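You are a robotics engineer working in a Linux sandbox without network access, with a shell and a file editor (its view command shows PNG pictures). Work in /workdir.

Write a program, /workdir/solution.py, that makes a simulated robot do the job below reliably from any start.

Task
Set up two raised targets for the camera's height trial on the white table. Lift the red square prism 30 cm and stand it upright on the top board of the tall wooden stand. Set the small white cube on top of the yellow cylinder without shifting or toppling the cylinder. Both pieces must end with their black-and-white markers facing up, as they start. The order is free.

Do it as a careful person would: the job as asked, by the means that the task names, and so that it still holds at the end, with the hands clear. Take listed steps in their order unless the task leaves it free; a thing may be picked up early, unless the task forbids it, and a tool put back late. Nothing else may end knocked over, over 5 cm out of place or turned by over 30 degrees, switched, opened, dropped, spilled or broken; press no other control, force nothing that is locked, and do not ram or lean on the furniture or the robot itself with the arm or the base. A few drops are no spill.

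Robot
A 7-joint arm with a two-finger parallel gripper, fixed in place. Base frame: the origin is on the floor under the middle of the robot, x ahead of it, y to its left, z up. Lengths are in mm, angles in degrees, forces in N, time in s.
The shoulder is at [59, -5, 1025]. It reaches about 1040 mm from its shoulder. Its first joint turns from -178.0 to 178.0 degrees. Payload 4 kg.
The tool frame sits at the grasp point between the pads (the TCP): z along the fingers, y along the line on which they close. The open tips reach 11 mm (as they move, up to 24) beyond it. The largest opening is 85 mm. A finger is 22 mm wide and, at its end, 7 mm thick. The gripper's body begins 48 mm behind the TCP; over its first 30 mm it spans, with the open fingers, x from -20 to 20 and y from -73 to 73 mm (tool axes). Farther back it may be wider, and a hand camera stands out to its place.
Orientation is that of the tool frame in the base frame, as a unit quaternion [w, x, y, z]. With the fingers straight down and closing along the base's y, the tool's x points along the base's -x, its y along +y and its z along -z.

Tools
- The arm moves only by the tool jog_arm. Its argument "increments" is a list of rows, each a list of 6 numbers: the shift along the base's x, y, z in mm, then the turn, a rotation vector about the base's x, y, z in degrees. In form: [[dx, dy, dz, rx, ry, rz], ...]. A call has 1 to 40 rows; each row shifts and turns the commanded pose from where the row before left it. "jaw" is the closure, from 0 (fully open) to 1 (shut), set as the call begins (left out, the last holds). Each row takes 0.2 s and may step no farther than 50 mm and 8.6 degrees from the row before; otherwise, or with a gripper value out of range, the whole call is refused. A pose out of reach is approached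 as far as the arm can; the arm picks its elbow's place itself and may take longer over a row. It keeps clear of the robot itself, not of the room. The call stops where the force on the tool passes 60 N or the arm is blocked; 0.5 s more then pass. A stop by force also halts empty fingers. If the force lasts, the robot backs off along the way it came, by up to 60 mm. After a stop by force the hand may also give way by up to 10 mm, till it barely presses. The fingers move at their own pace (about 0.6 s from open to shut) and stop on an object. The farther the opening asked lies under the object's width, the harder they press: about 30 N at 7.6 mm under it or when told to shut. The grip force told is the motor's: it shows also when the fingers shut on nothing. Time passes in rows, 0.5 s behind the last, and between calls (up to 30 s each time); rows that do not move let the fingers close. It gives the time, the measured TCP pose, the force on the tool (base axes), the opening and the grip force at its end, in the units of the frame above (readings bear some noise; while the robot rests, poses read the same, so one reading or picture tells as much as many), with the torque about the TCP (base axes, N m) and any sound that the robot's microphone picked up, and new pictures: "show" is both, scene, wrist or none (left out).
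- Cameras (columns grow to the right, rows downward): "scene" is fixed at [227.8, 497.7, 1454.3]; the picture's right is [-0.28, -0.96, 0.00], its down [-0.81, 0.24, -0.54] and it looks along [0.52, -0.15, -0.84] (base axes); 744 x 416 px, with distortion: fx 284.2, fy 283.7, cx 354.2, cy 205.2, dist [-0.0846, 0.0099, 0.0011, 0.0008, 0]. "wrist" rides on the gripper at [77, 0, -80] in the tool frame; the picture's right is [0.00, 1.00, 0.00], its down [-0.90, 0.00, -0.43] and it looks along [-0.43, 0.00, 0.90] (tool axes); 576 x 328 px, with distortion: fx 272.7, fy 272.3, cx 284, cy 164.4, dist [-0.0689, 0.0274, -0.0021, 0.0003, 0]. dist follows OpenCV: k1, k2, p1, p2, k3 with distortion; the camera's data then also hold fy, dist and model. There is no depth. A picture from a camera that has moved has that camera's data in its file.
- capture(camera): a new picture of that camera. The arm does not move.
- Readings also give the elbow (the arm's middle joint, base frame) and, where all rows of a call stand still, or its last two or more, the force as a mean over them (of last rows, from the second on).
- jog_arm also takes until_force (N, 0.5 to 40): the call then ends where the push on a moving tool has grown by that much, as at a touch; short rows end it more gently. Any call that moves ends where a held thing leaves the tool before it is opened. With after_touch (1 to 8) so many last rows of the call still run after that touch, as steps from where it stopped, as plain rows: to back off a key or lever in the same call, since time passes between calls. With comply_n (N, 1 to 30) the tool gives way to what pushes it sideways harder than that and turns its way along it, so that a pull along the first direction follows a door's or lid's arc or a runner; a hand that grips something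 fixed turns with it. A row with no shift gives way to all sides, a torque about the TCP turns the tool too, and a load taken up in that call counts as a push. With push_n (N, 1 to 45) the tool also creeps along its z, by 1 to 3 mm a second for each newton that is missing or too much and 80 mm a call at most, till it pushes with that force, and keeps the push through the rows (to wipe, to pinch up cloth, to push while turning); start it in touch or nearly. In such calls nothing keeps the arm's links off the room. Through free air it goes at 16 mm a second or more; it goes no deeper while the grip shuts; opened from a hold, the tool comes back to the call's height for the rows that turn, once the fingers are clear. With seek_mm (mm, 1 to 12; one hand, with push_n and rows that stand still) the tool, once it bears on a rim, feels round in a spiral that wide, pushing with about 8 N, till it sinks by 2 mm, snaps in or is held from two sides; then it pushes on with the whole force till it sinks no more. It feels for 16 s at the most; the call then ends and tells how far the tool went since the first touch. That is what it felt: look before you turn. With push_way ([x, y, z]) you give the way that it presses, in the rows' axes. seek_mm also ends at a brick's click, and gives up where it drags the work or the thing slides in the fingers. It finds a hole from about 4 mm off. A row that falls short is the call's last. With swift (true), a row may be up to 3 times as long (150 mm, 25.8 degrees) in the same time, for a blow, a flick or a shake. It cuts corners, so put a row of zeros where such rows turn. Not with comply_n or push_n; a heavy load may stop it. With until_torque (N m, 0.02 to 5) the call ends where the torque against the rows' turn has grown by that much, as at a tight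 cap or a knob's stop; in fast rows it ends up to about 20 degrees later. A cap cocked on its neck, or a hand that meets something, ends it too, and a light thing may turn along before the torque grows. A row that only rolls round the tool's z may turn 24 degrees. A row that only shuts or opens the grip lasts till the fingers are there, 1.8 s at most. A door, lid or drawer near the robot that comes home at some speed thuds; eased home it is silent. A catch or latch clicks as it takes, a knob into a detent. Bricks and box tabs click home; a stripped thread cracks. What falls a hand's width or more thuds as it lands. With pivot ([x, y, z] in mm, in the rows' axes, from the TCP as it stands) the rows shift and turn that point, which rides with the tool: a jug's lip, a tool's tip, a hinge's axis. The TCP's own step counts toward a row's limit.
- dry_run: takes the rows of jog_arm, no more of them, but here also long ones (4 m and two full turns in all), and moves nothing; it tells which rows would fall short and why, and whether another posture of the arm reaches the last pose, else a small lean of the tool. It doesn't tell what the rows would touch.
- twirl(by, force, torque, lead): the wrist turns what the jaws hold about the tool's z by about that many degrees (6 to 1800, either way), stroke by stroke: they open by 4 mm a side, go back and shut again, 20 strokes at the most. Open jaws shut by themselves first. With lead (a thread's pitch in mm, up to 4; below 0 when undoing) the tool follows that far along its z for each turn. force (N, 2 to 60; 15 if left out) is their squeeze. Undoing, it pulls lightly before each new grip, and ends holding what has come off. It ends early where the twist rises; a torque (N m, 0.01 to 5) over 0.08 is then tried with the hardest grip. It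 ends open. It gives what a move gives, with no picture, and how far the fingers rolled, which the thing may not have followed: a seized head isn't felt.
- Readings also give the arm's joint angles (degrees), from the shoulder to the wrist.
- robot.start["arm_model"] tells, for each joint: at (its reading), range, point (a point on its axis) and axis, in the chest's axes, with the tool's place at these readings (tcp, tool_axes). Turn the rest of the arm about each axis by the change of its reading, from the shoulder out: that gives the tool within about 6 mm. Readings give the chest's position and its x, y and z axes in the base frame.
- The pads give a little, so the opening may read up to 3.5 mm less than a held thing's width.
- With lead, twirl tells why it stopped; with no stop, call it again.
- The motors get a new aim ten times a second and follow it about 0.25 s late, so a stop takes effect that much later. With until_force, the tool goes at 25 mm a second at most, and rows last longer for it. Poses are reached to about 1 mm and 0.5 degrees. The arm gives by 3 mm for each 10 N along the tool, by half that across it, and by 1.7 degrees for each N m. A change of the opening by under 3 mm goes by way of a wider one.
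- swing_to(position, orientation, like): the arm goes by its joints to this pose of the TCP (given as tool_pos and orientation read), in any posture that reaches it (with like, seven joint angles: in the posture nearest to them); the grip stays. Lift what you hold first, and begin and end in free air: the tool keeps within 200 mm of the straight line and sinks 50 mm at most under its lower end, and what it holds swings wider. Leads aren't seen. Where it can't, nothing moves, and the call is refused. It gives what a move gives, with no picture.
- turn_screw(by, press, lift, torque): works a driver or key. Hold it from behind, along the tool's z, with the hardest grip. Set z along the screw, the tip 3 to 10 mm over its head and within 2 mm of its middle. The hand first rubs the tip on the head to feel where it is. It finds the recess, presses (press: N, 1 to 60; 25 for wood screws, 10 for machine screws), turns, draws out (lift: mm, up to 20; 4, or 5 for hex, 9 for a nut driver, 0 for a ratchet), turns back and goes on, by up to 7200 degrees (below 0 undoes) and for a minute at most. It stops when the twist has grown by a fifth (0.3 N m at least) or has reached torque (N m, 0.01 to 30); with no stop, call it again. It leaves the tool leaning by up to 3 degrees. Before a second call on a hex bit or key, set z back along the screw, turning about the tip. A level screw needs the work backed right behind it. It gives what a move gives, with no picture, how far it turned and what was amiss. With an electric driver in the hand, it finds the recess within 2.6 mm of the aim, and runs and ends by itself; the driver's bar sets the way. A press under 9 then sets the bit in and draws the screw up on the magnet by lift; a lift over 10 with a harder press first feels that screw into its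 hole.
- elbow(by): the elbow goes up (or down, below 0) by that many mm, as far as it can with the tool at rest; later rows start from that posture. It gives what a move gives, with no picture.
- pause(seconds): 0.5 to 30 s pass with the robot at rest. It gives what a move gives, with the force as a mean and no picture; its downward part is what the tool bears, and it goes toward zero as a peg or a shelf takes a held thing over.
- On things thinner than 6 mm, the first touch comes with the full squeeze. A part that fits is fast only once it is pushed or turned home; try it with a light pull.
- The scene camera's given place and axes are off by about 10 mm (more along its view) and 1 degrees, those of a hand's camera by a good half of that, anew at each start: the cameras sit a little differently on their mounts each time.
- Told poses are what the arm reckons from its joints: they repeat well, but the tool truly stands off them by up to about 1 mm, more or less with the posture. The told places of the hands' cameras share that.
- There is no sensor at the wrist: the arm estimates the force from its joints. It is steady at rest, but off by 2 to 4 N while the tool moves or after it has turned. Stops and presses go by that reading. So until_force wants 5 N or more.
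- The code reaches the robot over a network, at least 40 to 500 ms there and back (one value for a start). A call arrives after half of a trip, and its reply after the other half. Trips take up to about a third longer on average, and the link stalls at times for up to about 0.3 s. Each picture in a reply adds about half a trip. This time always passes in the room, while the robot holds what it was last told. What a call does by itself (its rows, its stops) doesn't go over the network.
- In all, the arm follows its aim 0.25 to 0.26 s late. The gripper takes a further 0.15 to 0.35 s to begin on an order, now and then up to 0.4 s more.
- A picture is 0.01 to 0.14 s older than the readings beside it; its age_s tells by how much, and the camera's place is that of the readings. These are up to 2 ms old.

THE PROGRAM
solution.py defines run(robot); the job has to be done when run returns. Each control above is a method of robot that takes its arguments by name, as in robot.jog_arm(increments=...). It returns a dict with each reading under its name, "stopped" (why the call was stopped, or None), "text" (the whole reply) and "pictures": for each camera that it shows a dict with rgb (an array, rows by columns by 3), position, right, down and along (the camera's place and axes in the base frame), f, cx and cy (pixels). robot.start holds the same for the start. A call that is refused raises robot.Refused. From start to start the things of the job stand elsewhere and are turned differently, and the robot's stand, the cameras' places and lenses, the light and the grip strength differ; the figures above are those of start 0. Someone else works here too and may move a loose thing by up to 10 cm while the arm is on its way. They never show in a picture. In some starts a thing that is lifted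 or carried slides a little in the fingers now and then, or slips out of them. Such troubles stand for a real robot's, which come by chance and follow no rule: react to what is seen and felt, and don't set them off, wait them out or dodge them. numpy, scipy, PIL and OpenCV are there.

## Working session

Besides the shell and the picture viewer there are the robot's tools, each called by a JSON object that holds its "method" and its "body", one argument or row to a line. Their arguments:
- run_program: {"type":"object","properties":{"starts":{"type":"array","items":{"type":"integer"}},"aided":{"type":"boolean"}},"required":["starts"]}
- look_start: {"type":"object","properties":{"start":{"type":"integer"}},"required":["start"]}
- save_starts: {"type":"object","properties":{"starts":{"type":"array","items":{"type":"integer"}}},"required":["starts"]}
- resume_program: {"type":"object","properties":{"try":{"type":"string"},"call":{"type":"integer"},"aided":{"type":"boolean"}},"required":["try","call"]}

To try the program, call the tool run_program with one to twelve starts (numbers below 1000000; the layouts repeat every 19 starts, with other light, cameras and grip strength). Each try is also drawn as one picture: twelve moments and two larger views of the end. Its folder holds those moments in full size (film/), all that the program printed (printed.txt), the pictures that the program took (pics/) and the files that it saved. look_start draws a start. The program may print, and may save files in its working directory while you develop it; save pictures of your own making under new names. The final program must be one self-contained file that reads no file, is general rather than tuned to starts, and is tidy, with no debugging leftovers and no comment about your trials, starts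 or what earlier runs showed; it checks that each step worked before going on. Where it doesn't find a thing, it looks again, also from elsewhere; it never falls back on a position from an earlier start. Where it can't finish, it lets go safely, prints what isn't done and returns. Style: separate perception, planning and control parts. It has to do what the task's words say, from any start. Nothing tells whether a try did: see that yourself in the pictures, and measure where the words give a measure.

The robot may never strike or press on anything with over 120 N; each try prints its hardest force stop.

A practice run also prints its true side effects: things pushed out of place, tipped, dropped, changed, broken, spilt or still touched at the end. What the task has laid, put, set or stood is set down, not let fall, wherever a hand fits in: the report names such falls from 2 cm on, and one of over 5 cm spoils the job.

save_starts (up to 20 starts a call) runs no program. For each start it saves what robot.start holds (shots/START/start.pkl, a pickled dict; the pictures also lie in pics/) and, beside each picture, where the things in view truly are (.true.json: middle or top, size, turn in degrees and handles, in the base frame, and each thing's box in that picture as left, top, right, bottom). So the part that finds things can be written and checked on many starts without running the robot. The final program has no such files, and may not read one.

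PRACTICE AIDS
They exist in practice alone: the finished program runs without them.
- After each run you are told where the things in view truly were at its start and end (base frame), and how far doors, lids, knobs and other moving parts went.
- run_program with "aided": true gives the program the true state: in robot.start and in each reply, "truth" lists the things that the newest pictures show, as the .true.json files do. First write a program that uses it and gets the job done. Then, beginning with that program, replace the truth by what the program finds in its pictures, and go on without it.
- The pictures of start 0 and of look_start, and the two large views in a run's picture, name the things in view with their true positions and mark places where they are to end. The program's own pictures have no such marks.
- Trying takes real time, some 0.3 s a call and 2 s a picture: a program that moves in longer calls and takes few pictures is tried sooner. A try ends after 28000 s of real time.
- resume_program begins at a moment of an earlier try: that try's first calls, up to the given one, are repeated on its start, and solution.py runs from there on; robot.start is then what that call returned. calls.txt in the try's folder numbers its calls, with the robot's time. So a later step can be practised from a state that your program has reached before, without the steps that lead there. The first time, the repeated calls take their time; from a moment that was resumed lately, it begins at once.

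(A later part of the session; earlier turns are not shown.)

```bash
cd /workdir && cat src/e_plan.py
```

```text
# ======================================================================================
# Planning
# ======================================================================================

OPEN_GAP = 85.0
FINGERS_DOWN = np.diag([1.0, -1.0, -1.0])
MAST = [(frame(position=np.array([-40.0, 193.0, 1200.0])), np.array([28.0, 28.0, 500.0]), True),
        (frame(position=np.array([25.0, 275.0, 1620.0])), np.array([90.0, 115.0, 130.0]), False)]  # post and head
KNUCKLES = np.array([[x, 0.0, -30.0] for x in range(-22, 23, 2)])  # a piece that reaches here blocks the fingers
HOVER = 30.0
SHORT_LEG = 230.0
JOINT_LEVERS = np.radians([650, 650, 0, 550, 280, 380, 120])  # about how far a degree moves the hand
CARRY_HEIGHTS = (40.0, 90.0, 150.0, 225.0, 285.0, 335.0)


def tool_pose(position, heading, pitch, roll=0.0):
    """Fingers pitched from straight down toward the heading, with the hand camera on that side."""
    return frame(turn("z", heading) @ turn("x", roll) @ turn("y", -pitch) @ FINGERS_DOWN, position)


def tool_angles(tool):
    """The heading, pitch and roll of a tool pose."""
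    heading, roll, pitch = Rotation.from_matrix(tool[:3, :3] @ FINGERS_DOWN).as_euler("ZXY", degrees=True)
    return heading, -pitch, roll


@lru_cache(maxsize=None)
def hand_spheres(gap):
    """Spheres (x, y, z, radius) in the tool frame that cover fingers, gripper, cameras and wrist."""
    y, tip = gap / 2, 11 + 0.3 * (OPEN_GAP - gap)
    side = [(x, y + 3.5, tip - z, 3.6) for x in (-7.5, 0, 7.5) for z in (4, 12, 20, 28)]
    side += [(x, y + out, tip - z, 8) for x in (-6, 6) for out, z in ((8, 22), (12, 33), (18, 43))]
    side += [(x, y + 23, tip - 53, 8) for x in (-12, 0, 12)]
    side += [(x, 63, z, 10) for x in (-6, 6) for z in (-58, -72, -86)]
    side += [(x, out, z, 12) for x in (-8, 8) for out in (7, 22, 42) for z in (-61, -78)]
    side += [(0, 30, -95, 20), (58, 28, -168, 26)]
    middle = [(0, 0, -105, 36), (82, 0, -91, 31), (50, 0, -120, 20), (58, 0, -168, 26)]
    middle += [(0, 0, z, 42) for z in (-135, -160, -185, -210)] + [(0, 0, z, 52) for z in (-245, -280, -310)]
    return np.array(side + [(x, -out, z, r) for x, out, z, r in side] + middle, float)


@lru_cache(maxsize=None)
def surface_points(piece):
    grid = np.array(list(itertools.product(*(np.linspace(-h, h, int(h / 8) + 2) for h in piece.half))))
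    return grid[(np.abs(grid) >= piece.half - 1e-6).any(1)]


class Kinematics:
    """The arm with its elbow up."""

    def __init__(self, start):
        model = start["arm_model"]
        joints, tcp = np.array(model["point"]), np.array(model["tcp"])
        self.shoulder = np.array([joints[0, 0], joints[0, 1], joints[1, 2]]) + start["chest position"]
        self.upper_arm, self.forearm, self.hand = np.linalg.norm(
            [joints[3] - joints[1], joints[5] - joints[3], tcp - joints[5]], axis=1)

    def azimuth(self, point):
        return bearing(point - self.shoulder)

    def radius(self, point):
        return np.linalg.norm((point - self.shoulder)[..., :2], axis=-1)

    def point_at(self, azimuth, radius, z):
        return self.shoulder + (direction(azimuth).T * radius).T + np.multiply.outer(z - self.shoulder[2], UP)

    def elbow_and_wrist(self, tools):
        wrist = tools[:, :3, 3] - self.hand * tools[:, :3, 2]
        span = np.linalg.norm(wrist - self.shoulder, axis=1, keepdims=True)
        toward = (wrist - self.shoulder) / span
        above = unit(UP - toward * toward[:, 2:])
        cosine = np.clip((self.upper_arm ** 2 + span ** 2 - self.forearm ** 2) / (2 * self.upper_arm * span), -1, 1)
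        return self.shoulder + self.upper_arm * (cosine * toward + np.sqrt(1 - cosine ** 2) * above), wrist

    def postures(self, tools):
        """The seven joint angles for each tool pose."""
        def angle(start, end, axis):
            return np.degrees(np.arctan2((np.cross(start, end) * axis).sum(1), (start * end).sum(1)))

        elbow, wrist = self.elbow_and_wrist(tools)
        x, z = tools[:, :3, 0], tools[:, :3, 2]
        upper_arm, forearm = unit(elbow - self.shoulder), unit(wrist - elbow)
        side, hinge = unit(np.cross(UP, wrist - self.shoulder)), unit(np.cross(forearm, z))
        return np.column_stack([self.azimuth(wrist), angle(UP, upper_arm, side), np.zeros(len(tools)),
                                angle(upper_arm, forearm, side), angle(side, hinge, -forearm),
                                angle(forearm, z, hinge), angle(np.cross(z, hinge), x, -z)])

    def strain(self, tools):
        """Zero for easy poses, more near the joints' ends or a straight wrist, infinite out of reach."""
        def beyond(value, easy, limit):
            share = np.maximum((value - easy) / (limit - easy), 0)
            return np.where(share > 1, np.inf, share ** 2)

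        wrist = self.elbow_and_wrist(tools)[1]
        span = np.linalg.norm(wrist - self.shoulder, axis=1) / (self.upper_arm + self.forearm)
        wrist_turn, wrist_bend, wrist_roll = np.abs(self.postures(tools)[:, 4:]).T
        return (beyond(span, 0.92, 0.985) + beyond(span, 0.46, 0.365) + beyond(self.radius(wrist), 200, 110)
                + beyond(wrist_turn, 65, 125) + beyond(wrist_bend, 95, 112) + beyond(wrist_bend, 28, 10)
                + beyond(wrist_roll, 100, 160))


@dataclass
class Load:
    """A held piece and its pose in the tool frame."""
    piece: Piece
    grip: np.ndarray


@dataclass
class Pick:
    route: list
    load: Load
    lift: np.ndarray


@dataclass
class Place:
    route: list
    goal: np.ndarray


@dataclass
class Task:
    """Poses that a piece could be set down in, with their costs."""
    goals: np.ndarray
    costs: np.ndarray
    final: bool


class Planner:
    """Chooses poses and routes. A route is a list of tool poses, its corners."""

    def __init__(self, world, start):
        self.world = world
        self.arm = Kinematics(start)
        self.camera = View(start["pictures"]["wrist"])
        self.camera_in_tool = np.linalg.inv(read_pose(start)) @ self.camera.told

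    # ---- clearance and routes

    def clearance(self, tools, load=None, ignore=None):
        """The least distance of hand, arm and load from the things, per tool pose."""
        spheres = hand_spheres(load.piece.width if load else OPEN_GAP)
        elbow, wrist = self.arm.elbow_and_wrist(tools)
        share = np.linspace(0, 1, 7)[None, :, None]
        links = np.concatenate([(1 - share) * start + share * elbow[:, None]
                                for start in (self.arm.shoulder, wrist[:, None])], 1)
        points = np.concatenate([apply(tools, spheres[:, :3]), links], 1)
        radii = np.concatenate([spheres[:, 3], np.full(links.shape[1], 52.0)])
        without = load.piece if load else ignore
        room = np.min([self.world.room_at(points, without), *(distance_to(part, points) for part in MAST)], axis=0)
        if self.world.table is not None:
            room = np.minimum(room, points[..., 2] - self.world.table + 5)
        room = (room - radii).min(1)
        if load:
            carried = apply(tools @ load.grip, surface_points(load.piece))
            room = np.minimum(room, self.world.room_at(carried, without).min(1))
        return room

    def trace(self, start, end, step=15.0):
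        """Poses after start up to end; long legs bend round the robot and never overwind the wrist."""
        def coordinates(tool):
            heading, pitch, roll = tool_angles(tool)
            azimuth = self.arm.azimuth(tool[:3, 3])
            return np.array([azimuth, self.arm.radius(tool[:3, 3]), tool[2, 3], wrap(heading - azimuth), pitch, roll])

        a, b = coordinates(start), coordinates(end)
        change = np.abs(b - a)
        length = np.linalg.norm([np.radians(change[0]) * max(a[1], b[1]), change[1], change[2]])
        turning = np.linalg.norm([abs(b[0] + b[3] - a[0] - a[3]), change[4], change[5]])
        shares = np.linspace(0, 1, int(max(length, 4 * turning) / step) + 2)[1:, None]
        azimuth, radius, z, twist, pitch, roll = (a + shares * (b - a)).T
        positions = (start[:3, 3] + shares * (end[:3, 3] - start[:3, 3]) if distance(start, end) < SHORT_LEG
                     else self.arm.point_at(azimuth, radius, z))
        return tool_pose(positions, azimuth + twist, pitch, roll)

    def stops(self, start, end):
        """(pose, posture) pairs along a leg, so close that a move by the joints keeps to the leg."""
        tools = np.array([start, *self.trace(start, end, 10.0)])
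        postures = self.arm.postures(tools)

        def split(first, last):
            path = (postures[first:last + 1] - postures[first]) * JOINT_LEVERS
            off = np.linalg.norm(path - np.outer(path @ unit(path[-1]), unit(path[-1])), axis=1)
            middle = (first + last) // 2
            return [last] if off.max() < 12 else split(first, middle) + split(middle, last)

        return [(tools[index], postures[index]) for index in split(0, len(tools) - 1)]

    def is_clear(self, route, load=None, margin=20.0, ignore=None):
        """Whether a route is in reach and keeps the margin; near its ends it may be as tight as they are."""
        tools = np.vstack([route[:1], *map(self.trace, route, route[1:])])
        reached = np.isfinite(self.arm.strain(tools))
        if not reached[np.argmax(reached):].all() or np.abs(np.diff(self.arm.postures(tools), axis=0)).max(initial=0) > 20:
            return False
        room = self.clearance(tools, load, ignore)
        from_ends = np.linalg.norm(tools[:, None, :3, 3] - tools[[0, -1], :3, 3], axis=-1)
        return bool((room >= np.minimum(margin, (room[[0, -1]] - 2 + 0.03 * from_ends).min(1))).all())

    def route(self, start, end, load=None):
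        """A clear route between two poses in free air, or None."""
        if self.is_clear([start, end], load):
            return [start, end]

        def raised(tool, z, radius=None):
            heading, pitch, roll = tool_angles(tool)
            if radius is None:
                return shifted(tool, UP * max(z - tool[2, 3], 0))
            azimuth = self.arm.azimuth(tool[:3, 3])
            return tool_pose(self.arm.point_at(azimuth, radius, max(z, tool[2, 3])), azimuth, 30.0)

        top = max(start[2, 3], end[2, 3])
        levels = [z for z in (top, top + 60, top + 130, top + 210, top + 300) if z < self.arm.shoulder[2] + 360]
        backed = shifted(start, -70 * start[:3, 2])
        for radius, z, first in itertools.product((None, 480, 380), levels or [top], (start, backed)):
            for vias in ([raised(first, z, radius)], [raised(end, z, radius)],
                         [raised(first, z, radius), raised(end, z, radius)],
                         [raised(first, z), raised(first, z, radius), raised(end, z, radius), raised(end, z)]):
                route = without_repeats([start, first, *vias, end])
                if self.is_clear(route, load):
                    return route
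        return self.detour(start, end, load)

    def detour(self, start, end, load):
        """A route through roomy poses scattered round its two ends, or None."""
        def ways_out(tool):
            scatter = np.random.default_rng(0).normal(size=(300, 5)) * [90, 90, 70, 30, 15] + [0, 0, 70, 0, 5]
            heading, pitch, _ = tool_angles(tool)
            vias = tool_pose(tool[:3, 3] + scatter[:, :3], heading + scatter[:, 3], pitch + scatter[:, 4])
            room = self.clearance(vias, load)
            costs = np.where(room > 25, np.linalg.norm(scatter[:, :3], axis=1) - np.minimum(room, 120), np.inf)
            costs += 30 * self.arm.strain(vias) + np.where(vias[:, 2, 3] > tool[2, 3] - 20, 0, np.inf)
            clear = (via for via in vias[cheapest(costs, 40)] if self.is_clear([tool, via], load))
            return [tool, *itertools.islice(clear, 6)]

        for first, last in itertools.product(ways_out(start), ways_out(end)):
            route = without_repeats([start, first, last, end])
            if self.is_clear(route, load):
                return route
        return None

    # ---- where to look from

    def survey_poses(self, azimuths):
        """High poses that look at the near and the far part of the table by turns, clear of the mast."""
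        rings, poses = itertools.cycle([(460, 250, 50.0, -8.0), (390, 230, 24.0, 8.0)]), []
        for azimuth, (radius, height, pitch, twist) in zip(azimuths, rings):
            z = self.arm.shoulder[2] + height
            tools = np.array([tool_pose(self.arm.point_at(azimuth - aside, radius, z), azimuth + twist, pitch)
                              for aside in (0, 10, 20, 30)])
            poses += list(tools[self.clearance(tools) > 25][:1])
        return poses

    def view_route(self, start, point, twist=0.0, pitch=42.0, span=330.0):
        """A route to a pose, as near to the wished one as can be, whose camera looks at the point."""
        options = []
        for d_twist, d_pitch, d_span in itertools.product((0, -20, 20, -45, 45), (0, -10, 10, -22, 22), (0, -60, 70, -130, 150)):
            tool = tool_pose(np.zeros(3), self.arm.azimuth(point) + twist + d_twist, pitch + d_pitch)
            aim = apply(tool @ self.camera_in_tool, np.array([[0.0, -0.08, 1.0]]) * (span + d_span))[0]
            options.append((shifted(tool, point - aim), abs(d_twist) / 30 + abs(d_pitch) / 15 + abs(d_span) / 90))
        tools, costs = (np.array(part) for part in zip(*options))
        costs = costs + self.arm.strain(tools) + np.where(self.clearance(tools) > 35, 0, np.inf)
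        if self.world.table is not None:
            costs += np.where(tools[:, 2, 3] > self.world.table + 120, 0, np.inf)
        for index in cheapest(costs, 12):
            route = self.route(start, tools[index])
            if route:
                return route
        return None

    def marker_in_view(self, piece, grip, margin):
        """Whether the hand camera sees the marker of a piece at this pose in the tool frame."""
        self.camera.pose = self.camera_in_tool @ self.world.mount
        corners = apply(grip, np.column_stack([SQUARE * piece.marker_side / 2, np.full(4, piece.height / 2)]))
        sight = self.camera.pose[:3, 3] - corners.mean(0)
        return grip[:3, 2] @ sight > 0.4 * np.linalg.norm(sight) and self.camera.shows(corners, margin).all()

    # ---- what to do with a piece

    def tasks(self, piece, pose):
        """The target first; else a free spot with the marker a quarter turn further up, or just better placed."""
        level = marker_level(pose)
        final = [self.final_task(piece)] if level == 0 else []
        return final + [self.table_task(piece, to, pose) for to in (level - 1, level) if to >= 0]

    def final_task(self, piece):
        middle = self.world.target(piece) + UP * piece.height / 2
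        goals = spread_poses(middle[None], [turn("z", yaw) for yaw in range(0, 360, 10)])
        return Task(goals, np.zeros(len(goals)), True)

    def table_task(self, piece, level, origin):
        """Roomy spots between places where things have stood, with the piece handy for the next grasp."""
        known = np.array(self.world.table_points)
        spots = grid_around(np.append(known.mean(0), self.world.table + 40), 480, 40)
        spots = spots[Delaunay(known, qhull_options="QJ").find_simplex(spots[:, :2]) >= 0]
        spots = np.vstack([spots, [*origin[:2, 3], self.world.table + 40]])
        room = np.minimum(self.world.room_at(spots, piece), self.world.room_at(spots + UP * 240, piece))
        costs = (np.maximum(190 - room, 0) / 35 + np.abs(self.arm.radius(spots) - 510) / 60
                 + np.linalg.norm(spots - origin[:3, 3], axis=1) / 300)
        goals, goal_costs = [], []
        for index in np.argsort(costs)[:8]:
            for yaw, roll in itertools.product(range(-180, 180, 15), range(0, 360, 90) if level == 1 else [0]):
                rotation = turn("z", self.arm.azimuth(spots[index]) + yaw) @ turn("y", 90 * level) @ turn("z", roll)
                goal = frame(rotation, spots[index])
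                goal[2, 3] = self.world.table + reach_down(piece, goal)
                goals.append(goal)
                goal_costs.append(costs[index] + (max(abs(yaw) - 60, 0) / 15 if level == 1 else 0))
        return Task(np.array(goals), np.array(goal_costs), False)

    def grasps(self, piece, pose):
        """Tool poses with the pads flat on two faces that are clear and in reach, and their costs."""
        tools, costs = [], []
        standing = marker_level(pose) == 0
        for axis, sign in itertools.product(range(3), (1, -1)):
            closing = sign * pose[:3, axis]
            if abs(closing[2]) > 0.45 or piece.half[axis] > OPEN_GAP / 2:
                continue
            top, other = sorted({0, 1, 2} - {axis}, key=lambda k: -abs(pose[2, k]))
            up = pose[:3, top] * np.sign(pose[2, top])
            ahead = np.cross(up, closing)
            backs = (18, 14, 8, 0, -8) if piece.half[other] < 50 else (50, 25, 0, -25, -50)
            pitches = (*range(10, 66, 5), 0) if standing else range(-50, 66, 8)
            for pitch, depth, back in itertools.product(pitches, (15, 19, 23), backs):
                rotation = np.column_stack([ahead, closing, -up]) @ turn("y", pitch)
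                tool = frame(rotation, pose[:3, 3] + (piece.half[top] - depth) * up - back * ahead)
                if distance_to((pose, piece.half, False), apply(tool, KNUCKLES)).min() < 0:
                    continue
                cost = (23 - depth) / 14 + (abs(back - 8) / 30 if standing else abs(back) / 80)
                if standing:
                    cost += abs(pitch - 42) / 30 + 2.0 * (not self.marker_in_view(piece, np.linalg.inv(tool) @ pose, 20))
                tools.append(tool)
                costs.append(cost)
        if not tools:
            return np.empty((0, 4, 4)), np.empty(0)
        tools = np.array(tools)
        costs = np.array(costs) + self.arm.strain(tools)
        tools, costs = tools[np.isfinite(costs)], costs[np.isfinite(costs)]
        hand = hand_spheres(OPEN_GAP)
        fit = (distance_to((pose, piece.half, False), apply(tools, hand[:, :3])) - hand[:, 3]).min(1)
        room = self.clearance(tools, ignore=piece)
        costs += (np.maximum(22 - room, 0) / 10) ** 2 + np.maximum(9 - fit, 0) / 5
        good = (room > 3) & (fit > 4)
        return tools[good], costs[good]

    def approach(self, piece, pose, grasp):
        """A pose from which the hand sees the piece and can go straight to the grasp, or None."""
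        back = -direction(tool_angles(grasp)[0])
        offsets = [UP * 75 + back * 35, UP * 85, UP * 45 + back * 65, -grasp[:3, 2] * 80, UP * 55, -grasp[:3, 2] * 55]
        for offset in offsets if marker_level(pose) == 0 else offsets[3::2] + offsets[:3]:
            ready = shifted(grasp, offset)
            seen = marker_level(pose) != 0 or self.marker_in_view(piece, np.linalg.inv(ready) @ pose, 20)
            if seen and self.clearance(ready[None])[0] > 8 and self.is_clear([grasp, ready], margin=8):
                return ready
        return None

    def pick(self, start, piece):
        """The cheapest way to pick a piece up so that it can also be set down: (pick, task), or None."""
        pose = self.world.poses[piece]
        grasps, costs = self.grasps(piece, pose)
        for task in self.tasks(piece, pose):
            loads = [Load(piece, np.linalg.inv(grasp) @ pose) for grasp in grasps]
            totals = costs + [np.min(self.goal_costs(load, task)) for load in loads]
            tried = []
            for index in cheapest(totals, 400):
                grasp, load = grasps[index], loads[index]
                if len(tried) > 30 or sum(angle_between(grasp, other) < 8 for other in tried) >= 2:
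                    continue
                tried.append(grasp)
                ready = self.approach(piece, pose, grasp)
                route = ready is not None and self.route(start, ready)
                lifted = self.lift(grasp, load) if route else None
                if lifted is not None and self.place(lifted, load, task):
                    return Pick(route, load, lifted[:3, 3] - grasp[:3, 3]), task
        return None

    def lift(self, grasp, load):
        """The pose above a grasp at which the piece hangs free, or None."""
        back = -direction(tool_angles(grasp)[0])
        poses = [shifted(grasp, UP * CARRY_HEIGHTS[0] + back * offset) for offset in (0.0, 20.0, -20.0)]
        return next((pose for pose in poses if self.is_clear([grasp, pose], load, margin=8)), None)

    def goal_costs(self, load, task):
        tools = task.goals @ np.linalg.inv(load.grip)
        costs = task.costs + self.arm.strain(tools) + self.arm.strain(shifted(tools, UP * HOVER))
        return costs + np.where((np.abs(tools[:, 2, 1]) < 0.3) & (tools[:, 2, 2] < 0.35), 0, np.inf)

    def place(self, start, load, task):
        """The cheapest goal of a task and a route to the pose that the hand looks at it from, or None."""
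        tools = task.goals @ np.linalg.inv(load.grip)
        costs = self.goal_costs(load, task) + [angle_between(start, tool) / 200 for tool in tools]
        near = cheapest(costs, 80)
        if not near:
            return None
        room = np.minimum(self.clearance(tools[near], ignore=load.piece) + 5,
                          self.clearance(shifted(tools[near], UP * HOVER), load))
        costs = costs[near] + np.where(room > 8, (np.maximum(24 - room, 0) / 10) ** 2, np.inf)
        options = []
        for rank in cheapest(costs, 14):
            goal, tool = task.goals[near[rank]], tools[near[rank]]
            hover = shifted(tool, UP * HOVER)
            lookout = self.lookout(hover, load) if task.final else hover
            usable = lookout is not None and self.retreat(tool, load.piece, goal) is not None
            route = usable and self.carry(start, lookout, load)
            if route:
                height = (route[min(1, len(route) - 1)] @ load.grip)[2, 3] - self.world.table
                options.append((costs[rank] + height / 150, Place(route, goal)))
            if len(options) == 4:
                break
        return min(options, key=lambda option: option[0])[1] if options else None

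    def lookout(self, hover, load):
        """A pose short of the target from which the camera sees it past the held piece, or None."""
        heading, pitch, _ = tool_angles(hover)
        eye = (hover @ self.camera_in_tool)[:3, 3] - self.world.target(load.piece)
        ideal = eye[2] * np.tan(np.radians(np.clip(pitch - 8, 10, 50))) + eye @ direction(heading)
        ideal = max(ideal, 180.0 if load.piece is PRISM else 105.0)
        for extra, aside in ((0, 0), (0, 25), (0, -25), (-25, 0), (0, 50), (0, -50)):
            lookout = shifted(hover, -(ideal + extra) * direction(heading + aside))
            if self.clearance(lookout[None], load)[0] > 18 and self.is_clear([lookout, hover], load):
                return lookout
        return None

    def carry(self, start, end, load):
        """The lowest clear route for a held piece, so that a slip does the least harm, or None."""
        def at_height(tool, height):
            piece = tool @ load.grip
            hanging = max(reach_down(load.piece, piece), turning * np.linalg.norm(load.piece.half))
            return shifted(tool, UP * (self.world.table + height + hanging - piece[2, 3]))

        turning = abs(tool_angles(start)[1] - tool_angles(end)[1]) > 15
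        for height in CARRY_HEIGHTS:
            first, last = at_height(start, height), at_height(end, height)
            first = start if first[2, 3] < start[2, 3] + 5 else first
            last = end if abs(last[2, 3] - end[2, 3]) < 15 else last
            routes = [[start, first, last, end]]
            routes += [[start, first, self.bent(first, last, by), last, end] for by in (-70, 70, -140)]
            for route in map(without_repeats, routes):
                if self.is_clear(route, load):
                    return route
        return self.route(start, end, load)

    def bent(self, start, end, outward):
        """The middle of a leg, moved away from the robot."""
        poses = self.trace(start, end)
        middle = poses[(len(poses) - 1) // 2]
        return shifted(middle, outward * direction(self.arm.azimuth(middle[:3, 3])))

    def retreat(self, tool, piece, pose):
        """The pose to which the opened hand can draw back from a piece at this pose, or None."""
        before = self.world.poses.get(piece)
        self.world.poses[piece] = pose
        ready = self.approach(piece, pose, tool)
        self.world.poses.pop(piece)
        if before is not None:
            self.world.poses[piece] = before
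        return ready


def marker_level(pose):
    """0 for a marker that faces up, 1 sideways, 2 down."""
    return int(round(tilt(pose) / 90))


def cheapest(costs, count):
    return [index for index in np.argsort(costs)[:count] if np.isfinite(costs[index])]


def without_repeats(route):
    kept = [route[0]]
    for pose in route[1:]:
        if distance(pose, kept[-1]) > 0.05 or angle_between(pose, kept[-1]) > 0.05:
            kept.append(pose)
    return kept
```

```bash
cd /workdir && cat src/f_control.py src/g_job.py src/z_dev.py
```

```text
# ======================================================================================
# Control
# ======================================================================================

FREE_STEP, CARRY_STEP, SLOW_STEP, TOUCH_STEP = 36.0, 24.0, 10.0, 1.25  # per row
GRIP_FORCE = 14.0  # enough for the light pieces; a full squeeze crushes their card
GRIP_STIFFNESS = 4.0  # N for each mm that the opening asked lies under the piece's width
TOUCH_FORCE, GUARD_FORCE = 6.0, 14.0
STILL = [0.0] * 6


class Dropped(Setback):
    """The held piece has left the fingers."""


def read_pose(reply):
    w, x, y, z = reply["orientation"]
    return frame(Rotation.from_quat([x, y, z, w]).as_matrix(), np.array(reply["tool_pos"], float))


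def straight_rows(start, end, step):
    """The jog rows of a straight move."""
    shift = end[:3, 3] - start[:3, 3]
    spin = Rotation.from_matrix(end[:3, :3] @ start[:3, :3].T).as_rotvec(degrees=True)
    count = int(max(np.linalg.norm(shift) / step, np.linalg.norm(spin) / min(7.5, step / 2))) + 1
    return [(np.append(shift, spin) / count).tolist()] * count


class Arm:
    """Moves the arm and works the gripper; a stop or a lost load raises a Setback."""

    def __init__(self, robot):
        self.robot = robot
        self.reply = robot.start
        self.load = None

    @property
    def pose(self):
        return read_pose(self.reply)

    @property
    def posture(self):
        return np.array(self.reply["joint angles"])

    @property
    def force(self):
        return np.array(self.reply["wrist_force"])

    def take(self, reply):
        """Keep a move's readings; returns why it stopped, or None."""
        self.reply = reply
        if self.load and (reply["grasp_force"] < GRIP_FORCE / 5 or "left the tool" in (reply["stopped"] or "")):
            raise Dropped(f"the {self.load.piece.name} left the fingers")
        return reply["stopped"]

    def jog(self, rows, **options):
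        """Run rows; returns why they stopped, or None."""
        for first in range(0, len(rows), 40):
            stop = self.take(self.robot.jog_arm(increments=rows[first:first + 40], **options))
            if stop:
                return stop
        return None

    def check_arrival(self, end, stop):
        if stop:
            raise Setback(f"the arm stopped ({stop})")
        if distance(self.pose, end) > 8 or angle_between(self.pose, end) > 4:
            raise Setback("the arm fell short of its aim")

    def slide(self, end, step=None, guarded=False):
        """Go straight to a pose; a guarded move ends at a light push."""
        rows = straight_rows(self.pose, end, step or (CARRY_STEP if self.load else FREE_STEP))
        self.check_arrival(end, self.jog(rows, **({"until_force": GUARD_FORCE} if guarded else {})))

    def swing(self, end, posture):
        """Go by the joints to a pose, and arrive in this posture."""
        x, y, z, w = Rotation.from_matrix(end[:3, :3]).as_quat().tolist()
        try:
            reply = self.robot.swing_to(position=end[:3, 3].tolist(), orientation=[w, x, y, z], like=posture.tolist())
        except self.robot.Refused:
            return self.slide(end)
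        self.check_arrival(end, self.take(reply))
        if np.linalg.norm(self.force) > 1.5 * GUARD_FORCE:
            raise Setback("the hand bears on something")

    def raise_elbow(self):
        try:
            self.take(self.robot.elbow(by=300.0))
        except self.robot.Refused:
            pass

    def unwind(self, height):
        """Rise to a height, then turn the hand till its camera is on the side away from the robot."""
        self.slide(shifted(self.pose, UP * max(height - self.pose[2, 3], 0.0)))
        count = int(abs(self.posture[6]) / 8) + 1
        self.jog([[0, 0, 0, 0, 0, float(-self.posture[6] / count)]] * count, jaw=0.0)

    def picture(self, camera="wrist"):
        return View(self.robot.capture(camera=camera)["pictures"][camera])

    def grip(self, load):
        """Close on a piece, and correct the opening till the squeeze is light but firm."""
        opening = load.piece.width - 1.0 - GRIP_FORCE / GRIP_STIFFNESS
        for _ in range(4):
            self.jog([STILL] * 5, jaw=1 - opening / OPEN_GAP)
            gap, force = self.reply["finger_gap"], self.reply["grasp_force"]
            if not -7 < gap - load.piece.width < 2.5:
                break
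            if 0.7 < force / GRIP_FORCE < 1.3:
                self.load = load
                return
            opening += (force - GRIP_FORCE) / GRIP_STIFFNESS
        self.release()
        raise Setback(f"the fingers did not close on the {load.piece.name}")

    def release(self):
        self.load = None
        self.jog([STILL], jaw=0.0)
        if self.reply["finger_gap"] < OPEN_GAP - 5:
            self.jog([STILL] * 4, jaw=0.0)

    def lower_to_touch(self, depth):
        """Sink slowly by up to that depth; returns whether the load met something."""
        rows = straight_rows(self.pose, shifted(self.pose, -UP * depth), TOUCH_STEP)
        return self.jog(rows, until_force=TOUCH_FORCE) is not None


# ======================================================================================
# The job
# ======================================================================================

MAX_ROUNDS = 24
SWEEP = (-80.0, 92.0)


class Job:
    def __init__(self, robot):
        self.arm = Arm(robot)
        self.world = World()
        self.plan = Planner(self.world, robot.start)
        self.views = []
        self.last_seen = {}
        self.done = set()

    def run(self):
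        """Returns the pieces that are not in place."""
        todo, setbacks = [PRISM, CUBE], 0
        for _ in range(MAX_ROUNDS):
            try:
                if self.world.stand is None:
                    self.survey()
                todo = todo or self.review()
                if not todo:
                    break
                if self.advance(todo[0]):
                    self.done.add(todo.pop(0))
            except Setback as setback:
                print(f"Setback: {setback}.")
                self.recover(setback)
                setbacks += 1
                if isinstance(setback, NoWay) or setbacks % 5 == 0:
                    todo = todo[1:] + todo[:1]
        self.park()
        return [piece for piece in (PRISM, CUBE) if piece not in self.done]

    def review(self):
        """Look at both pieces once more; returns those that are not in place after all."""
        self.done = {piece for piece in (CUBE, PRISM) if self.locate(piece) and self.world.in_place(piece)}
        return [piece for piece in (PRISM, CUBE) if piece not in self.done]

    def go(self, route):
        """Follow a route from the present pose, with the elbow kept up as the planner expects."""
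        for end in route[1:]:
            start = self.arm.pose
            if distance(start, end) < SHORT_LEG and angle_between(start, end) < 8:
                self.arm.slide(end, guarded=bool(self.arm.load) and end[2, 3] < start[2, 3] - 10)
                continue
            posture = self.plan.arm.postures(start[None])[0]
            if abs(self.arm.posture[2] - posture[2]) > 30:
                self.arm.raise_elbow()
                self.arm.swing(start, posture)
            for stop in self.plan.stops(start, end):
                self.arm.swing(*stop)

    # ---- looking

    def look(self):
        view = self.arm.picture()
        sightings = self.world.observe(view, held=self.arm.load and self.arm.load.piece)
        self.last_seen.update({piece: pose[:3, 3] for piece, pose in self.world.poses.items()})
        self.views = self.views[-11:] + [view]
        return sightings

    def look_at(self, point, **wishes):
        """Returns the sightings, or None if the hand can't get a view of the point."""
        route = self.plan.view_route(self.arm.pose, point, **wishes)
        if not route:
            return None
        self.go(route)
        return self.look()

    def sweep(self, low, high):
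        """Look over a range of azimuths from above; returns the views and the pieces seen."""
        count = int(np.ceil((high - low) / 24)) + 1
        azimuths = np.linspace(low, high, max(count, 4))
        if self.plan.arm.azimuth(self.arm.pose[:3, 3]) > (low + high) / 2:
            azimuths = azimuths[::-1]
        views, seen = [], set()
        for tool in self.plan.survey_poses(azimuths):
            route = self.plan.route(self.arm.pose, tool)
            if route:
                self.go(route)
                seen.update(self.look())
                views.append(self.views[-1])
        return views, seen

    def table_range(self):
        """The azimuths under which the scene camera or the hand has seen the things."""
        points = list(self.last_seen.values())
        if self.world.stand is not None:
            points.append(self.world.stand[:3, 3])
        else:
            scene = self.arm.picture("scene")
            tops = [(s.as_level(np.eye(4))[0], piece) for piece, s in sight_markers(scene).items()]
            points += [top for top, _ in tops]
            stand = fit_stand([scene], np.median([top[2] - piece.height for top, piece in tops])) if tops else None
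            points += [] if stand is None else [stand[:3, 3]]
        if not points:
            return SWEEP
        azimuths = self.plan.arm.azimuth(np.array(points))
        return np.clip([azimuths.min() - 8, azimuths.max() + 12], *SWEEP)

    def survey(self):
        """Find the stand and the pieces, and calibrate the hand camera on the way."""
        low, high = self.table_range()
        if not self.views:
            self.arm.unwind(self.plan.arm.shoulder[2] + 175)
        views, _ = self.sweep(low, high)
        if not (self.world.find_stand(views) and all(piece in self.world.poses for piece in (PRISM, CUBE, CYLINDER))):
            views += self.sweep(*SWEEP)[0]
            if not self.world.find_stand(views):
                raise Setback("the stand was not found")

    def locate(self, piece):
        """Get a fresh pose of a piece, from further views and a sweep if need be; returns whether it has one."""
        views = []
        if piece in self.last_seen:
            if self.inspect(piece, self.last_seen[piece], views):
                return True
            if self.find_fallen(piece, views, self.last_seen[piece], 200):
                return True
        self.world.moved(piece)
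        for azimuths in (self.table_range(), SWEEP):
            more, seen = self.sweep(*azimuths)
            if piece in seen and self.inspect(piece, self.last_seen[piece], []):
                return True
            near = self.last_seen.get(piece, self.world.stand[:3, 3])
            if self.find_fallen(piece, more, near, 120 if piece in seen else 600):
                return True
        return False

    def inspect(self, piece, point, views):
        """Look at a place from up to three sides; returns whether the piece stands there, marker up."""
        for twist, pitch in ((0, 42), (50, 45), (-50, 45)):
            sightings = self.look_at(point, twist=twist, pitch=pitch, span=350.0 if twist else 330.0)
            if sightings is None:
                continue
            views.append(self.views[-1])
            if piece in sightings:
                point = self.world.poses[piece][:3, 3]
                if tilt(self.world.poses[piece]) < (1 if twist == 0 else 25) and sightings[piece].pixels > 17:
                    return True
        return False

    def find_fallen(self, piece, views, near, radius):
        """Find a fallen piece in these views, then fix its pose with views aimed at it."""
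        if piece is CYLINDER or not views:
            return False
        if piece in self.world.poses and marker_level(self.world.poses[piece]) == 1:
            near = self.world.poses[piece][:3, 3]
        if not self.world.find_fallen(piece, views, near, radius):
            return False
        point = self.last_seen[piece] = self.world.poses[piece][:3, 3]
        closer = []
        for twist, pitch in ((-45, 30), (0, 20), (45, 30)):
            if self.look_at(point, twist=twist, pitch=pitch, span=290.0) is not None:
                closer.append(self.views[-1])
        return self.world.find_fallen(piece, views[-3:] + closer, point, 30)

    # ---- moving one piece

    def advance(self, piece):
        """Move a piece to its target, or else a step nearer to that; returns whether it is in place."""
        if piece is CUBE and CYLINDER not in self.world.poses and not self.locate(CYLINDER):
            raise NoWay("the yellow cylinder was not found")
        if not self.locate(piece):
            raise NoWay(f"the {piece.name} was not found")
        if self.world.in_place(piece):
            return True
        self.place(self.pick(piece))
        return piece in self.look() and self.world.in_place(piece)

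    def pick(self, piece):
        """Grasp a piece and lift it; returns the task that the grasp was chosen for."""
        for _ in range(4):
            planned = self.world.poses[piece]
            choice = self.plan.pick(self.arm.pose, piece)
            if not choice:
                raise NoWay(f"no clear grasp on the {piece.name}")
            pick, task = choice
            self.go(pick.route)
            pose = self.check_piece(piece, planned)
            grasp = pose @ np.linalg.inv(pick.load.grip)
            unchanged = distance(pose, planned) < 8 and angle_between(pose, planned) < 6
            if unchanged and self.plan.clearance(grasp[None], ignore=piece)[0] > 2:
                break
        else:
            raise Setback(f"the {piece.name} keeps changing place")
        ready = self.arm.pose
        try:
            self.arm.slide(grasp, SLOW_STEP, guarded=True)
            if self.plan.marker_in_view(piece, pick.load.grip, 14):
                now = self.check_piece(piece, pose)
                if distance(now, pose) > 7 or angle_between(now, pose) > 6:
                    raise Setback(f"the {piece.name} is not between the fingers")
            self.arm.grip(pick.load)
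        except Setback:
            self.arm.slide(ready, SLOW_STEP)
            raise
        self.world.open_tracks.pop(piece, None)
        self.arm.slide(shifted(grasp, pick.lift), SLOW_STEP)
        return task

    def check_piece(self, piece, pose):
        """The pose of a piece as seen from here, where it was last known at this pose."""
        sightings = self.look()
        if marker_level(pose) == 0:
            if piece not in sightings:
                raise Setback(f"the {piece.name} is no longer where it was")
            return self.world.poses[piece]
        self.world.poses[piece] = pose
        fit = prism_fit if piece is PRISM else cube_fit
        if piece not in sightings and fit(self.views[-1], pose[None], 8.0)[0] < 0.15:
            raise Setback(f"the {piece.name} is no longer where it was")
        return pose

    def check_grip(self):
        """Look, and measure anew how the piece sits in the hand if its marker shows."""
        load, sightings = self.arm.load, self.look()
        if load.piece in sightings:
            before, grip = load.grip, sightings[load.piece].in_grip(self.world.mount, self.arm.pose)
            twins = [grip @ frame(turn("z", yaw)) for yaw in range(0, 360, 90)]
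            load.grip = min(twins, key=lambda twin: angle_between(twin, before))
            if angle_between(load.grip, before) > 20:
                raise Setback(f"the {load.piece.name} has turned in the fingers")
        return sightings

    def place(self, task):
        """Carry the held piece to a goal of the task and set it down."""
        load = self.arm.load
        for _ in range(6):
            self.check_grip()
            place, planned = self.plan.place(self.arm.pose, load, task), load.grip
            if not place:
                raise Setback(f"no clear way to set the {load.piece.name} down")
            self.go(place.route)
            if not task.final:
                return self.set_down(place.goal)
            aimed = self.world.target(load.piece)
            if not self.find_target(load.piece):
                raise Setback(f"the place for the {load.piece.name} is not where it was")
            drift = self.world.target(load.piece) - aimed
            if np.linalg.norm(drift) < 20 and distance(load.grip, planned) < 20:
                return self.set_down(shifted(place.goal, drift))
            task = self.plan.final_task(load.piece)
        raise Setback(f"the place for the {load.piece.name} keeps moving")

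    def find_target(self, piece):
        """Look for the held piece's target past the piece, from further back if need be."""
        heading, start = tool_angles(self.arm.pose)[0], self.arm.pose
        for offset in (None, UP * 70 - 70 * direction(heading), UP * 70 + 110 * direction(heading + 120),
                       UP * 70 + 110 * direction(heading - 120)):
            if offset is not None:
                route = [self.arm.pose, shifted(start, offset)]
                if not self.plan.is_clear(route, self.arm.load):
                    continue
                self.go(route)
            sightings = self.check_grip()
            if piece is PRISM and self.world.find_stand(self.views[-1:], self.world.target(piece)):
                return True
            if piece is CUBE and CYLINDER in sightings and tilt(self.world.poses[CYLINDER]) < 1:
                return True
        return False

    def set_down(self, goal):
        """Hover, correct for any slide in the fingers, sink till the piece bears, let go and back off."""
        load = self.arm.load

        def tool_at(height):
            return shifted(goal @ np.linalg.inv(load.grip), UP * height)

        self.arm.slide(shifted(self.arm.pose, UP * max(tool_at(HOVER)[2, 3] - self.arm.pose[2, 3], 0)), SLOW_STEP)
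        self.arm.slide(tool_at(HOVER), 18.0)
        for _ in range(3):
            seen = load.piece in self.check_grip()
            self.arm.slide(tool_at(16.0 if seen else HOVER), SLOW_STEP, guarded=True)
            touched = self.arm.lower_to_touch(24.0 if seen else HOVER + 16)
            if touched and self.bears(goal):
                break
            self.arm.slide(shifted(self.arm.pose, UP * HOVER), SLOW_STEP)
        else:
            raise Setback(f"the {load.piece.name} did not come to rest where it should")
        rest = frame(goal[:3, :3], np.append((self.arm.pose @ load.grip)[:2, 3], goal[2, 3]))
        self.arm.release()
        self.world.moved(load.piece, rest)
        self.last_seen[load.piece] = rest[:3, 3]
        self.back_off(load.piece, rest)

    def bears(self, goal):
        """Whether the held piece rests at its goal: by its marker, or else by a second touch."""
        load, first_touch = self.arm.load, self.arm.pose
        if load.piece in self.check_grip():
            now = self.arm.pose @ load.grip
            return now[2, 3] - goal[2, 3] < 4 and distance(now, goal) < 12 and angle_between(now, goal) < 8
        return self.arm.lower_to_touch(8.0) and distance(self.arm.pose, first_touch) < 3

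    def back_off(self, piece, pose):
        """Draw the open hand away from a piece."""
        tool = self.arm.pose
        ready = self.plan.retreat(tool, piece, pose)
        self.arm.slide(shifted(tool, -70 * tool[:3, 2]) if ready is None else ready, 14.0)

    # ---- getting out of trouble

    def recover(self, setback):
        """Get the hand empty and open, with anything held set down on the table."""
        for way_out in (self.put_aside, self.put_aside, self.put_straight_down):
            if self.arm.load and not isinstance(setback, Dropped):
                try:
                    way_out()
                except Setback as another:
                    print(f"Setback: {another}.")
                    setback = another
        if self.arm.load:
            self.let_go()

    def put_aside(self):
        load = self.arm.load
        self.arm.slide(shifted(self.arm.pose, UP * HOVER), SLOW_STEP)
        pose = self.arm.pose @ load.grip
        self.place(self.plan.table_task(load.piece, marker_level(pose), pose))

    def put_straight_down(self):
        self.arm.lower_to_touch(self.arm.pose[2, 3] - self.world.table)
        piece, pose = self.arm.load.piece, self.arm.pose @ self.arm.load.grip
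        self.let_go()
        self.back_off(piece, pose)

    def let_go(self):
        """Open the hand; the piece is to be looked for on the table below."""
        piece, pose = self.arm.load.piece, self.arm.pose @ self.arm.load.grip
        self.arm.release()
        self.world.moved(piece)
        self.last_seen[piece] = np.append(pose[:2, 3], self.world.table + piece.width / 2)

    def park(self):
        """Draw the hand back from the pieces."""
        azimuth = min(self.plan.arm.azimuth(self.arm.pose[:3, 3]), 40.0)
        tool = tool_pose(self.plan.arm.point_at(azimuth, 340, self.plan.arm.shoulder[2] + 230), azimuth, 24.0)
        route = self.plan.clearance(tool[None])[0] > 50 and self.plan.route(self.arm.pose, tool)
        try:
            self.go(route or [])
        except Setback as setback:
            print(f"Setback: {setback}.")


def run(robot):
    missing = Job(robot).run()
    for piece in missing:
        print(f"Not done: the {piece.name} is not in its place.")
    if not missing:
        print("Done: both pieces stand in their places, markers up.")


# ---------------- development wrapper
import pickle, time, traceback, builtins, sys
_run = run
_LOG = []
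def say(*a): _LOG.append(' '.join(map(str, a)))
def print(*a): say('>>', *a); builtins.print(*[str(x)[:150] for x in a])
class _Spy:
    def __init__(self, robot):
        self._r = robot; self.start = robot.start; self.Refused = robot.Refused; self.log = [('start', {}, robot.start)]; self.last = {}
        self.n = 0
    def __getattr__(self, name):
        def call(**k):
            r = getattr(self._r, name)(**k); self.n += 1
            self.log.append((name, k, r))
            if name == 'dry_run':
                if 'fall short' in r['text']: say(self.n, '  dry:', r['text'][:200].replace('\n', ' '))
                return r
            f = sys._getframe(1); names = []
            while f:
                if isinstance(f.f_locals.get('self'), Job): names.append(f.f_code.co_name)
                f = f.f_back
            if 'tool_pos' in r and name != 'capture':
                say(self.n, r['clock'], '' if name == 'jog_arm' else name, '/'.join(names[:2][::-1]), np.round(r['tool_pos'], 1), np.round(tool_angles(read_pose(r))), np.round(r['joint angles']).astype(int), r['finger_gap'], r['grasp_force'], r['wrist_force'], (r['stopped'] or '')[:70], r.get('heard', ''))
            if r.get('heard'): builtins.print('HEARD', self.n, r['heard'])
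            for t in r.get('truth', []):
                c = np.array(t.get('centre', t.get('top'))); key = t['name']
                if key in self.last and (np.linalg.norm(c - self.last[key]) > 1.8): say('      TRUTH', key, c, t.get('yaw'), t.get('tilt'))
                if key not in self.last or np.linalg.norm(c - self.last[key]) > 1.8: self.last[key] = c
            return r
        return call
def run(robot):
    np.set_printoptions(suppress=True, precision=1, linewidth=200)
    spy = _Spy(robot)
    _look = Job.look
    def look(self):
        s = _look(self); w = self.world
        say(spy.n, '   look', {p.name[0]: (w.poses[p][:3, 3].round(1).tolist(), round(float(tilt(w.poses[p]))), round(float(x.pixels))) for p, x in s.items() if p in w.poses}, 'tab', w.table and round(w.table, 1), None if w.stand is None else w.stand[:2, 3])
        return s
    Job.look = look
    try:
        if 'DEV' in globals(): DEV(spy)
        else: _run(spy)
    except Exception: print(traceback.format_exc()[-140:]); say(traceback.format_exc()); print('CRASH')
    finally:
        Job.look = _look
        print('cpu', round(time.process_time())); pickle.dump(spy.log, open('log.pkl', 'wb')); open('log.txt', 'w').write('\n'.join(_LOG) + '\n')
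```

```bash
cd /workdir && cat ev.py fr.py gg.py t6.py; ls runs runs/010* | head -100; ls shots | head -30
```

```text
import sys,re
d=sys.argv[1]; lo=int(sys.argv[2]) if len(sys.argv)>2 else 0; hi=int(sys.argv[3]) if len(sys.argv)>3 else 10**6; full=len(sys.argv)>4
n=0
for l in open(f'runs/{d}/log.txt'):
    m=re.match(r'(\d+) ',l)
    if m: n=int(m.group(1))
    if not lo<=n<=hi: continue
    if not full and (re.search(r'(look_at|sweep|pick|park)/go|   look',l) and not re.search('stopped|thud|crack',l)): continue
    l=re.sub(r'\[ *(-?\d+ +){6}-?\d+\] ','',l) if not full else l
    l=re.sub(r' +',' ',l).replace('red square prism','R').replace('white marker cube','W').replace('the force on the tool changed by as much as was ask','FORCE').replace('swing_to','sw')
    print(l.rstrip()[:170])
import pickle, cv2, numpy as np, sys
L=pickle.load(open(sys.argv[1]+'/log.pkl','rb')); cols=int(sys.argv[2]); ims=[]
for n in map(int,sys.argv[3:]):
    for m in range(n,len(L)):
        if L[m][2].get('pictures'):
            p=list(L[m][2]['pictures'].values())[0]
            ims.append(cv2.putText(cv2.resize(np.ascontiguousarray(p['rgb'][...,::-1]),(576,328)),str(m),(10,25),0,0.8,(0,255,0),2)); break
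while len(ims)%cols: ims.append(ims[0]*0)
cv2.imwrite('/tmp/a.png',np.vstack([np.hstack(ims[i:i+cols]) for i in range(0,len(ims),cols)]))
import pickle,sys,numpy as np
from core import *
np.set_printoptions(suppress=True,precision=1,linewidth=200)
for d in sys.argv[1:]:
    L=pickle.load(open(d+'/log.pkl','rb')); T={}; was=False; 
    for n,(name,k,r) in enumerate(L):
        for t in r.get('truth',[]): T[t['name']]=t
        if 'finger_gap' not in r: continue
        now=r['finger_gap']<75
        if now and not was:
            tool=read_pose(r); 
            nm=min(('red square prism','white marker cube'),key=lambda q:np.linalg.norm(np.array(T[q]['centre'])-tool[:3,3]) if q in T else 1e9); t=T[nm]; pc=PRISM if 'red' in nm else CUBE
            h,p,_=tool_angles(tool); half=np.array([80,32,32]) if pc is PRISM and t['tilt']>45 else pc.half
            pose=upright(np.array(t['centre']),h); g=np.linalg.inv(tool)@pose
            xs=np.linspace(-1,1,81); pts=np.array([[a*half[0],0,half[2]] for a in xs]+[[s*half[0],0,a*half[2]] for a in xs for s in(-1,1)]); q=apply(g,pts)
            loc=np.linalg.inv(pose)@tool
            m=n
            while L[m+1][1].get('jaw',0)>0: m+=1
            print(d[5:],n,nm[0],'pitch',round(p),'depth',round(half[2]-loc[2,3]),'back',round(-loc[0,3]),'y',round(g[1,3],1),'dyaw',round((t['yaw']-h+45)%90-45),'behind',[round(-q[np.abs(q[:,0])<w,2].min()) for w in (3,11,20)],'gap',r['finger_gap'],r['grasp_force'],'->',L[m][2]['finger_gap'],L[m][2]['grasp_force'],'Fz',r['wrist_force'][2], r.get('heard',''))
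        was=now
import pickle,json,time,sys
from core import *
np.set_printoptions(suppress=True,precision=0,linewidth=200)
NM={'red square prism':PRISM,'white marker cube':CUBE,'yellow cylinder':CYLINDER}
def setup(i):
    s=pickle.load(open(f'shots/{i}/start.pkl','rb')); T={t['name']:t for t in json.load(open(f'shots/{i}/pics/000_scene.true.json'))['things']}
    W=World(); W.table=800.
    for n,p in NM.items(): W.poses[p]=upright(np.array(T[n]['centre']),T[n]['yaw'])
    t=T['top of the tall wooden stand']; W.stand=upright(np.array(t['top']),t['yaw'])
    g=sight_markers(View(s['pictures']['scene'])).get(GREEN)
    if g: W.poses[GREEN]=upright(g.as_level(np.eye(4),940)[0]-UP*70,0)
    W.table_points=[p[:2,3] for p in W.poses.values()]+list(apply(W.stand,np.column_stack([SQUARE*80,np.zeros(4)]))[:,:2])
    P=Planner(W,s); return s,W,P
if __name__=='__main__':
  for i in map(int,sys.argv[1:]) if sys.argv[1:] else range(19):
    s,W,P=setup(i); cur=P.survey_poses([50])[0]
    for piece in (PRISM,CUBE):
        t0=time.time(); r=P.view_route(cur,W.poses[piece][:3,3]); 
        if not r: print(i,piece.name,'NO VIEW'); continue
        cur=r[-1]; c=P.pick(cur,piece)
        if not c: print(i,piece.name,'NO PICK'); continue
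        pk,task=c; pk.grasp=W.poses[piece]@np.linalg.inv(pk.load.grip); pl=P.place(shifted(pk.grasp,pk.lift),pk.load,task); tool=pl.goal@np.linalg.inv(pk.load.grip)
        h,p,_=tool_angles(pk.grasp); h2=tool_angles(tool)[0]
        print(i,piece.name[0],'final' if task.final else 'STAGE',f'tw {wrap(h-P.arm.azimuth(pk.grasp[:3,3])):.0f} pitch {p:.0f} off',pk.grasp[:3,3]-W.poses[piece][:3,3],f'room {P.clearance(pk.grasp[None],ignore=piece)[0]:.0f} vis {P.marker_in_view(piece,pk.load.grip,20)} tw2 {wrap(h2-P.arm.azimuth(tool[:3,3])):.0f}',len(r),len(pk.route),np.array([x[2,3] for x in pl.route]),f'{time.time()-t0:.1f}s')
        W.poses[piece]=pl.goal; cur=P.retreat(tool,piece,pl.goal)
    for piece in (CUBE,PRISM):
        r=P.view_route(cur,W.poses[piece][:3,3]); 
        if not r: print('   NO FINAL VIEW',piece.name)
        else: cur=r[-1]
runs:
002_start0
003_start0
004_start0
004_start1
004_start2
004_start4
005_start2
006_start10
006_start14
006_start18
006_start2
007_start0
007_start2
007_start4
008_start2
009_start14
009_start2
010_start1
010_start2
010_start3
010_start5
010_start6
010_start7
010_start8
010_start9

runs/010_start1:
calls.txt
film
film.png
log.pkl
log.txt
pics
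printed.txt
solution.py

runs/010_start2:
calls.txt
film
film.png
log.pkl
log.txt
pics
printed.txt
solution.py

runs/010_start3:
calls.txt
film
film.png
log.pkl
log.txt
pics
printed.txt
solution.py

runs/010_start5:
calls.txt
film
film.png
log.pkl
log.txt
pics
printed.txt
solution.py

runs/010_start6:
calls.txt
film
film.png
log.pkl
log.txt
pics
printed.txt
solution.py

runs/010_start7:
calls.txt
film
film.png
log.pkl
log.txt
pics
printed.txt
solution.py

runs/010_start8:
calls.txt
film
film.png
log.pkl
log.txt
pics
printed.txt
solution.py

runs/010_start9:
calls.txt
film
0
1
10
11
12
13
14
15
16
17
18
2
3
4
5
6
7
8
9
```

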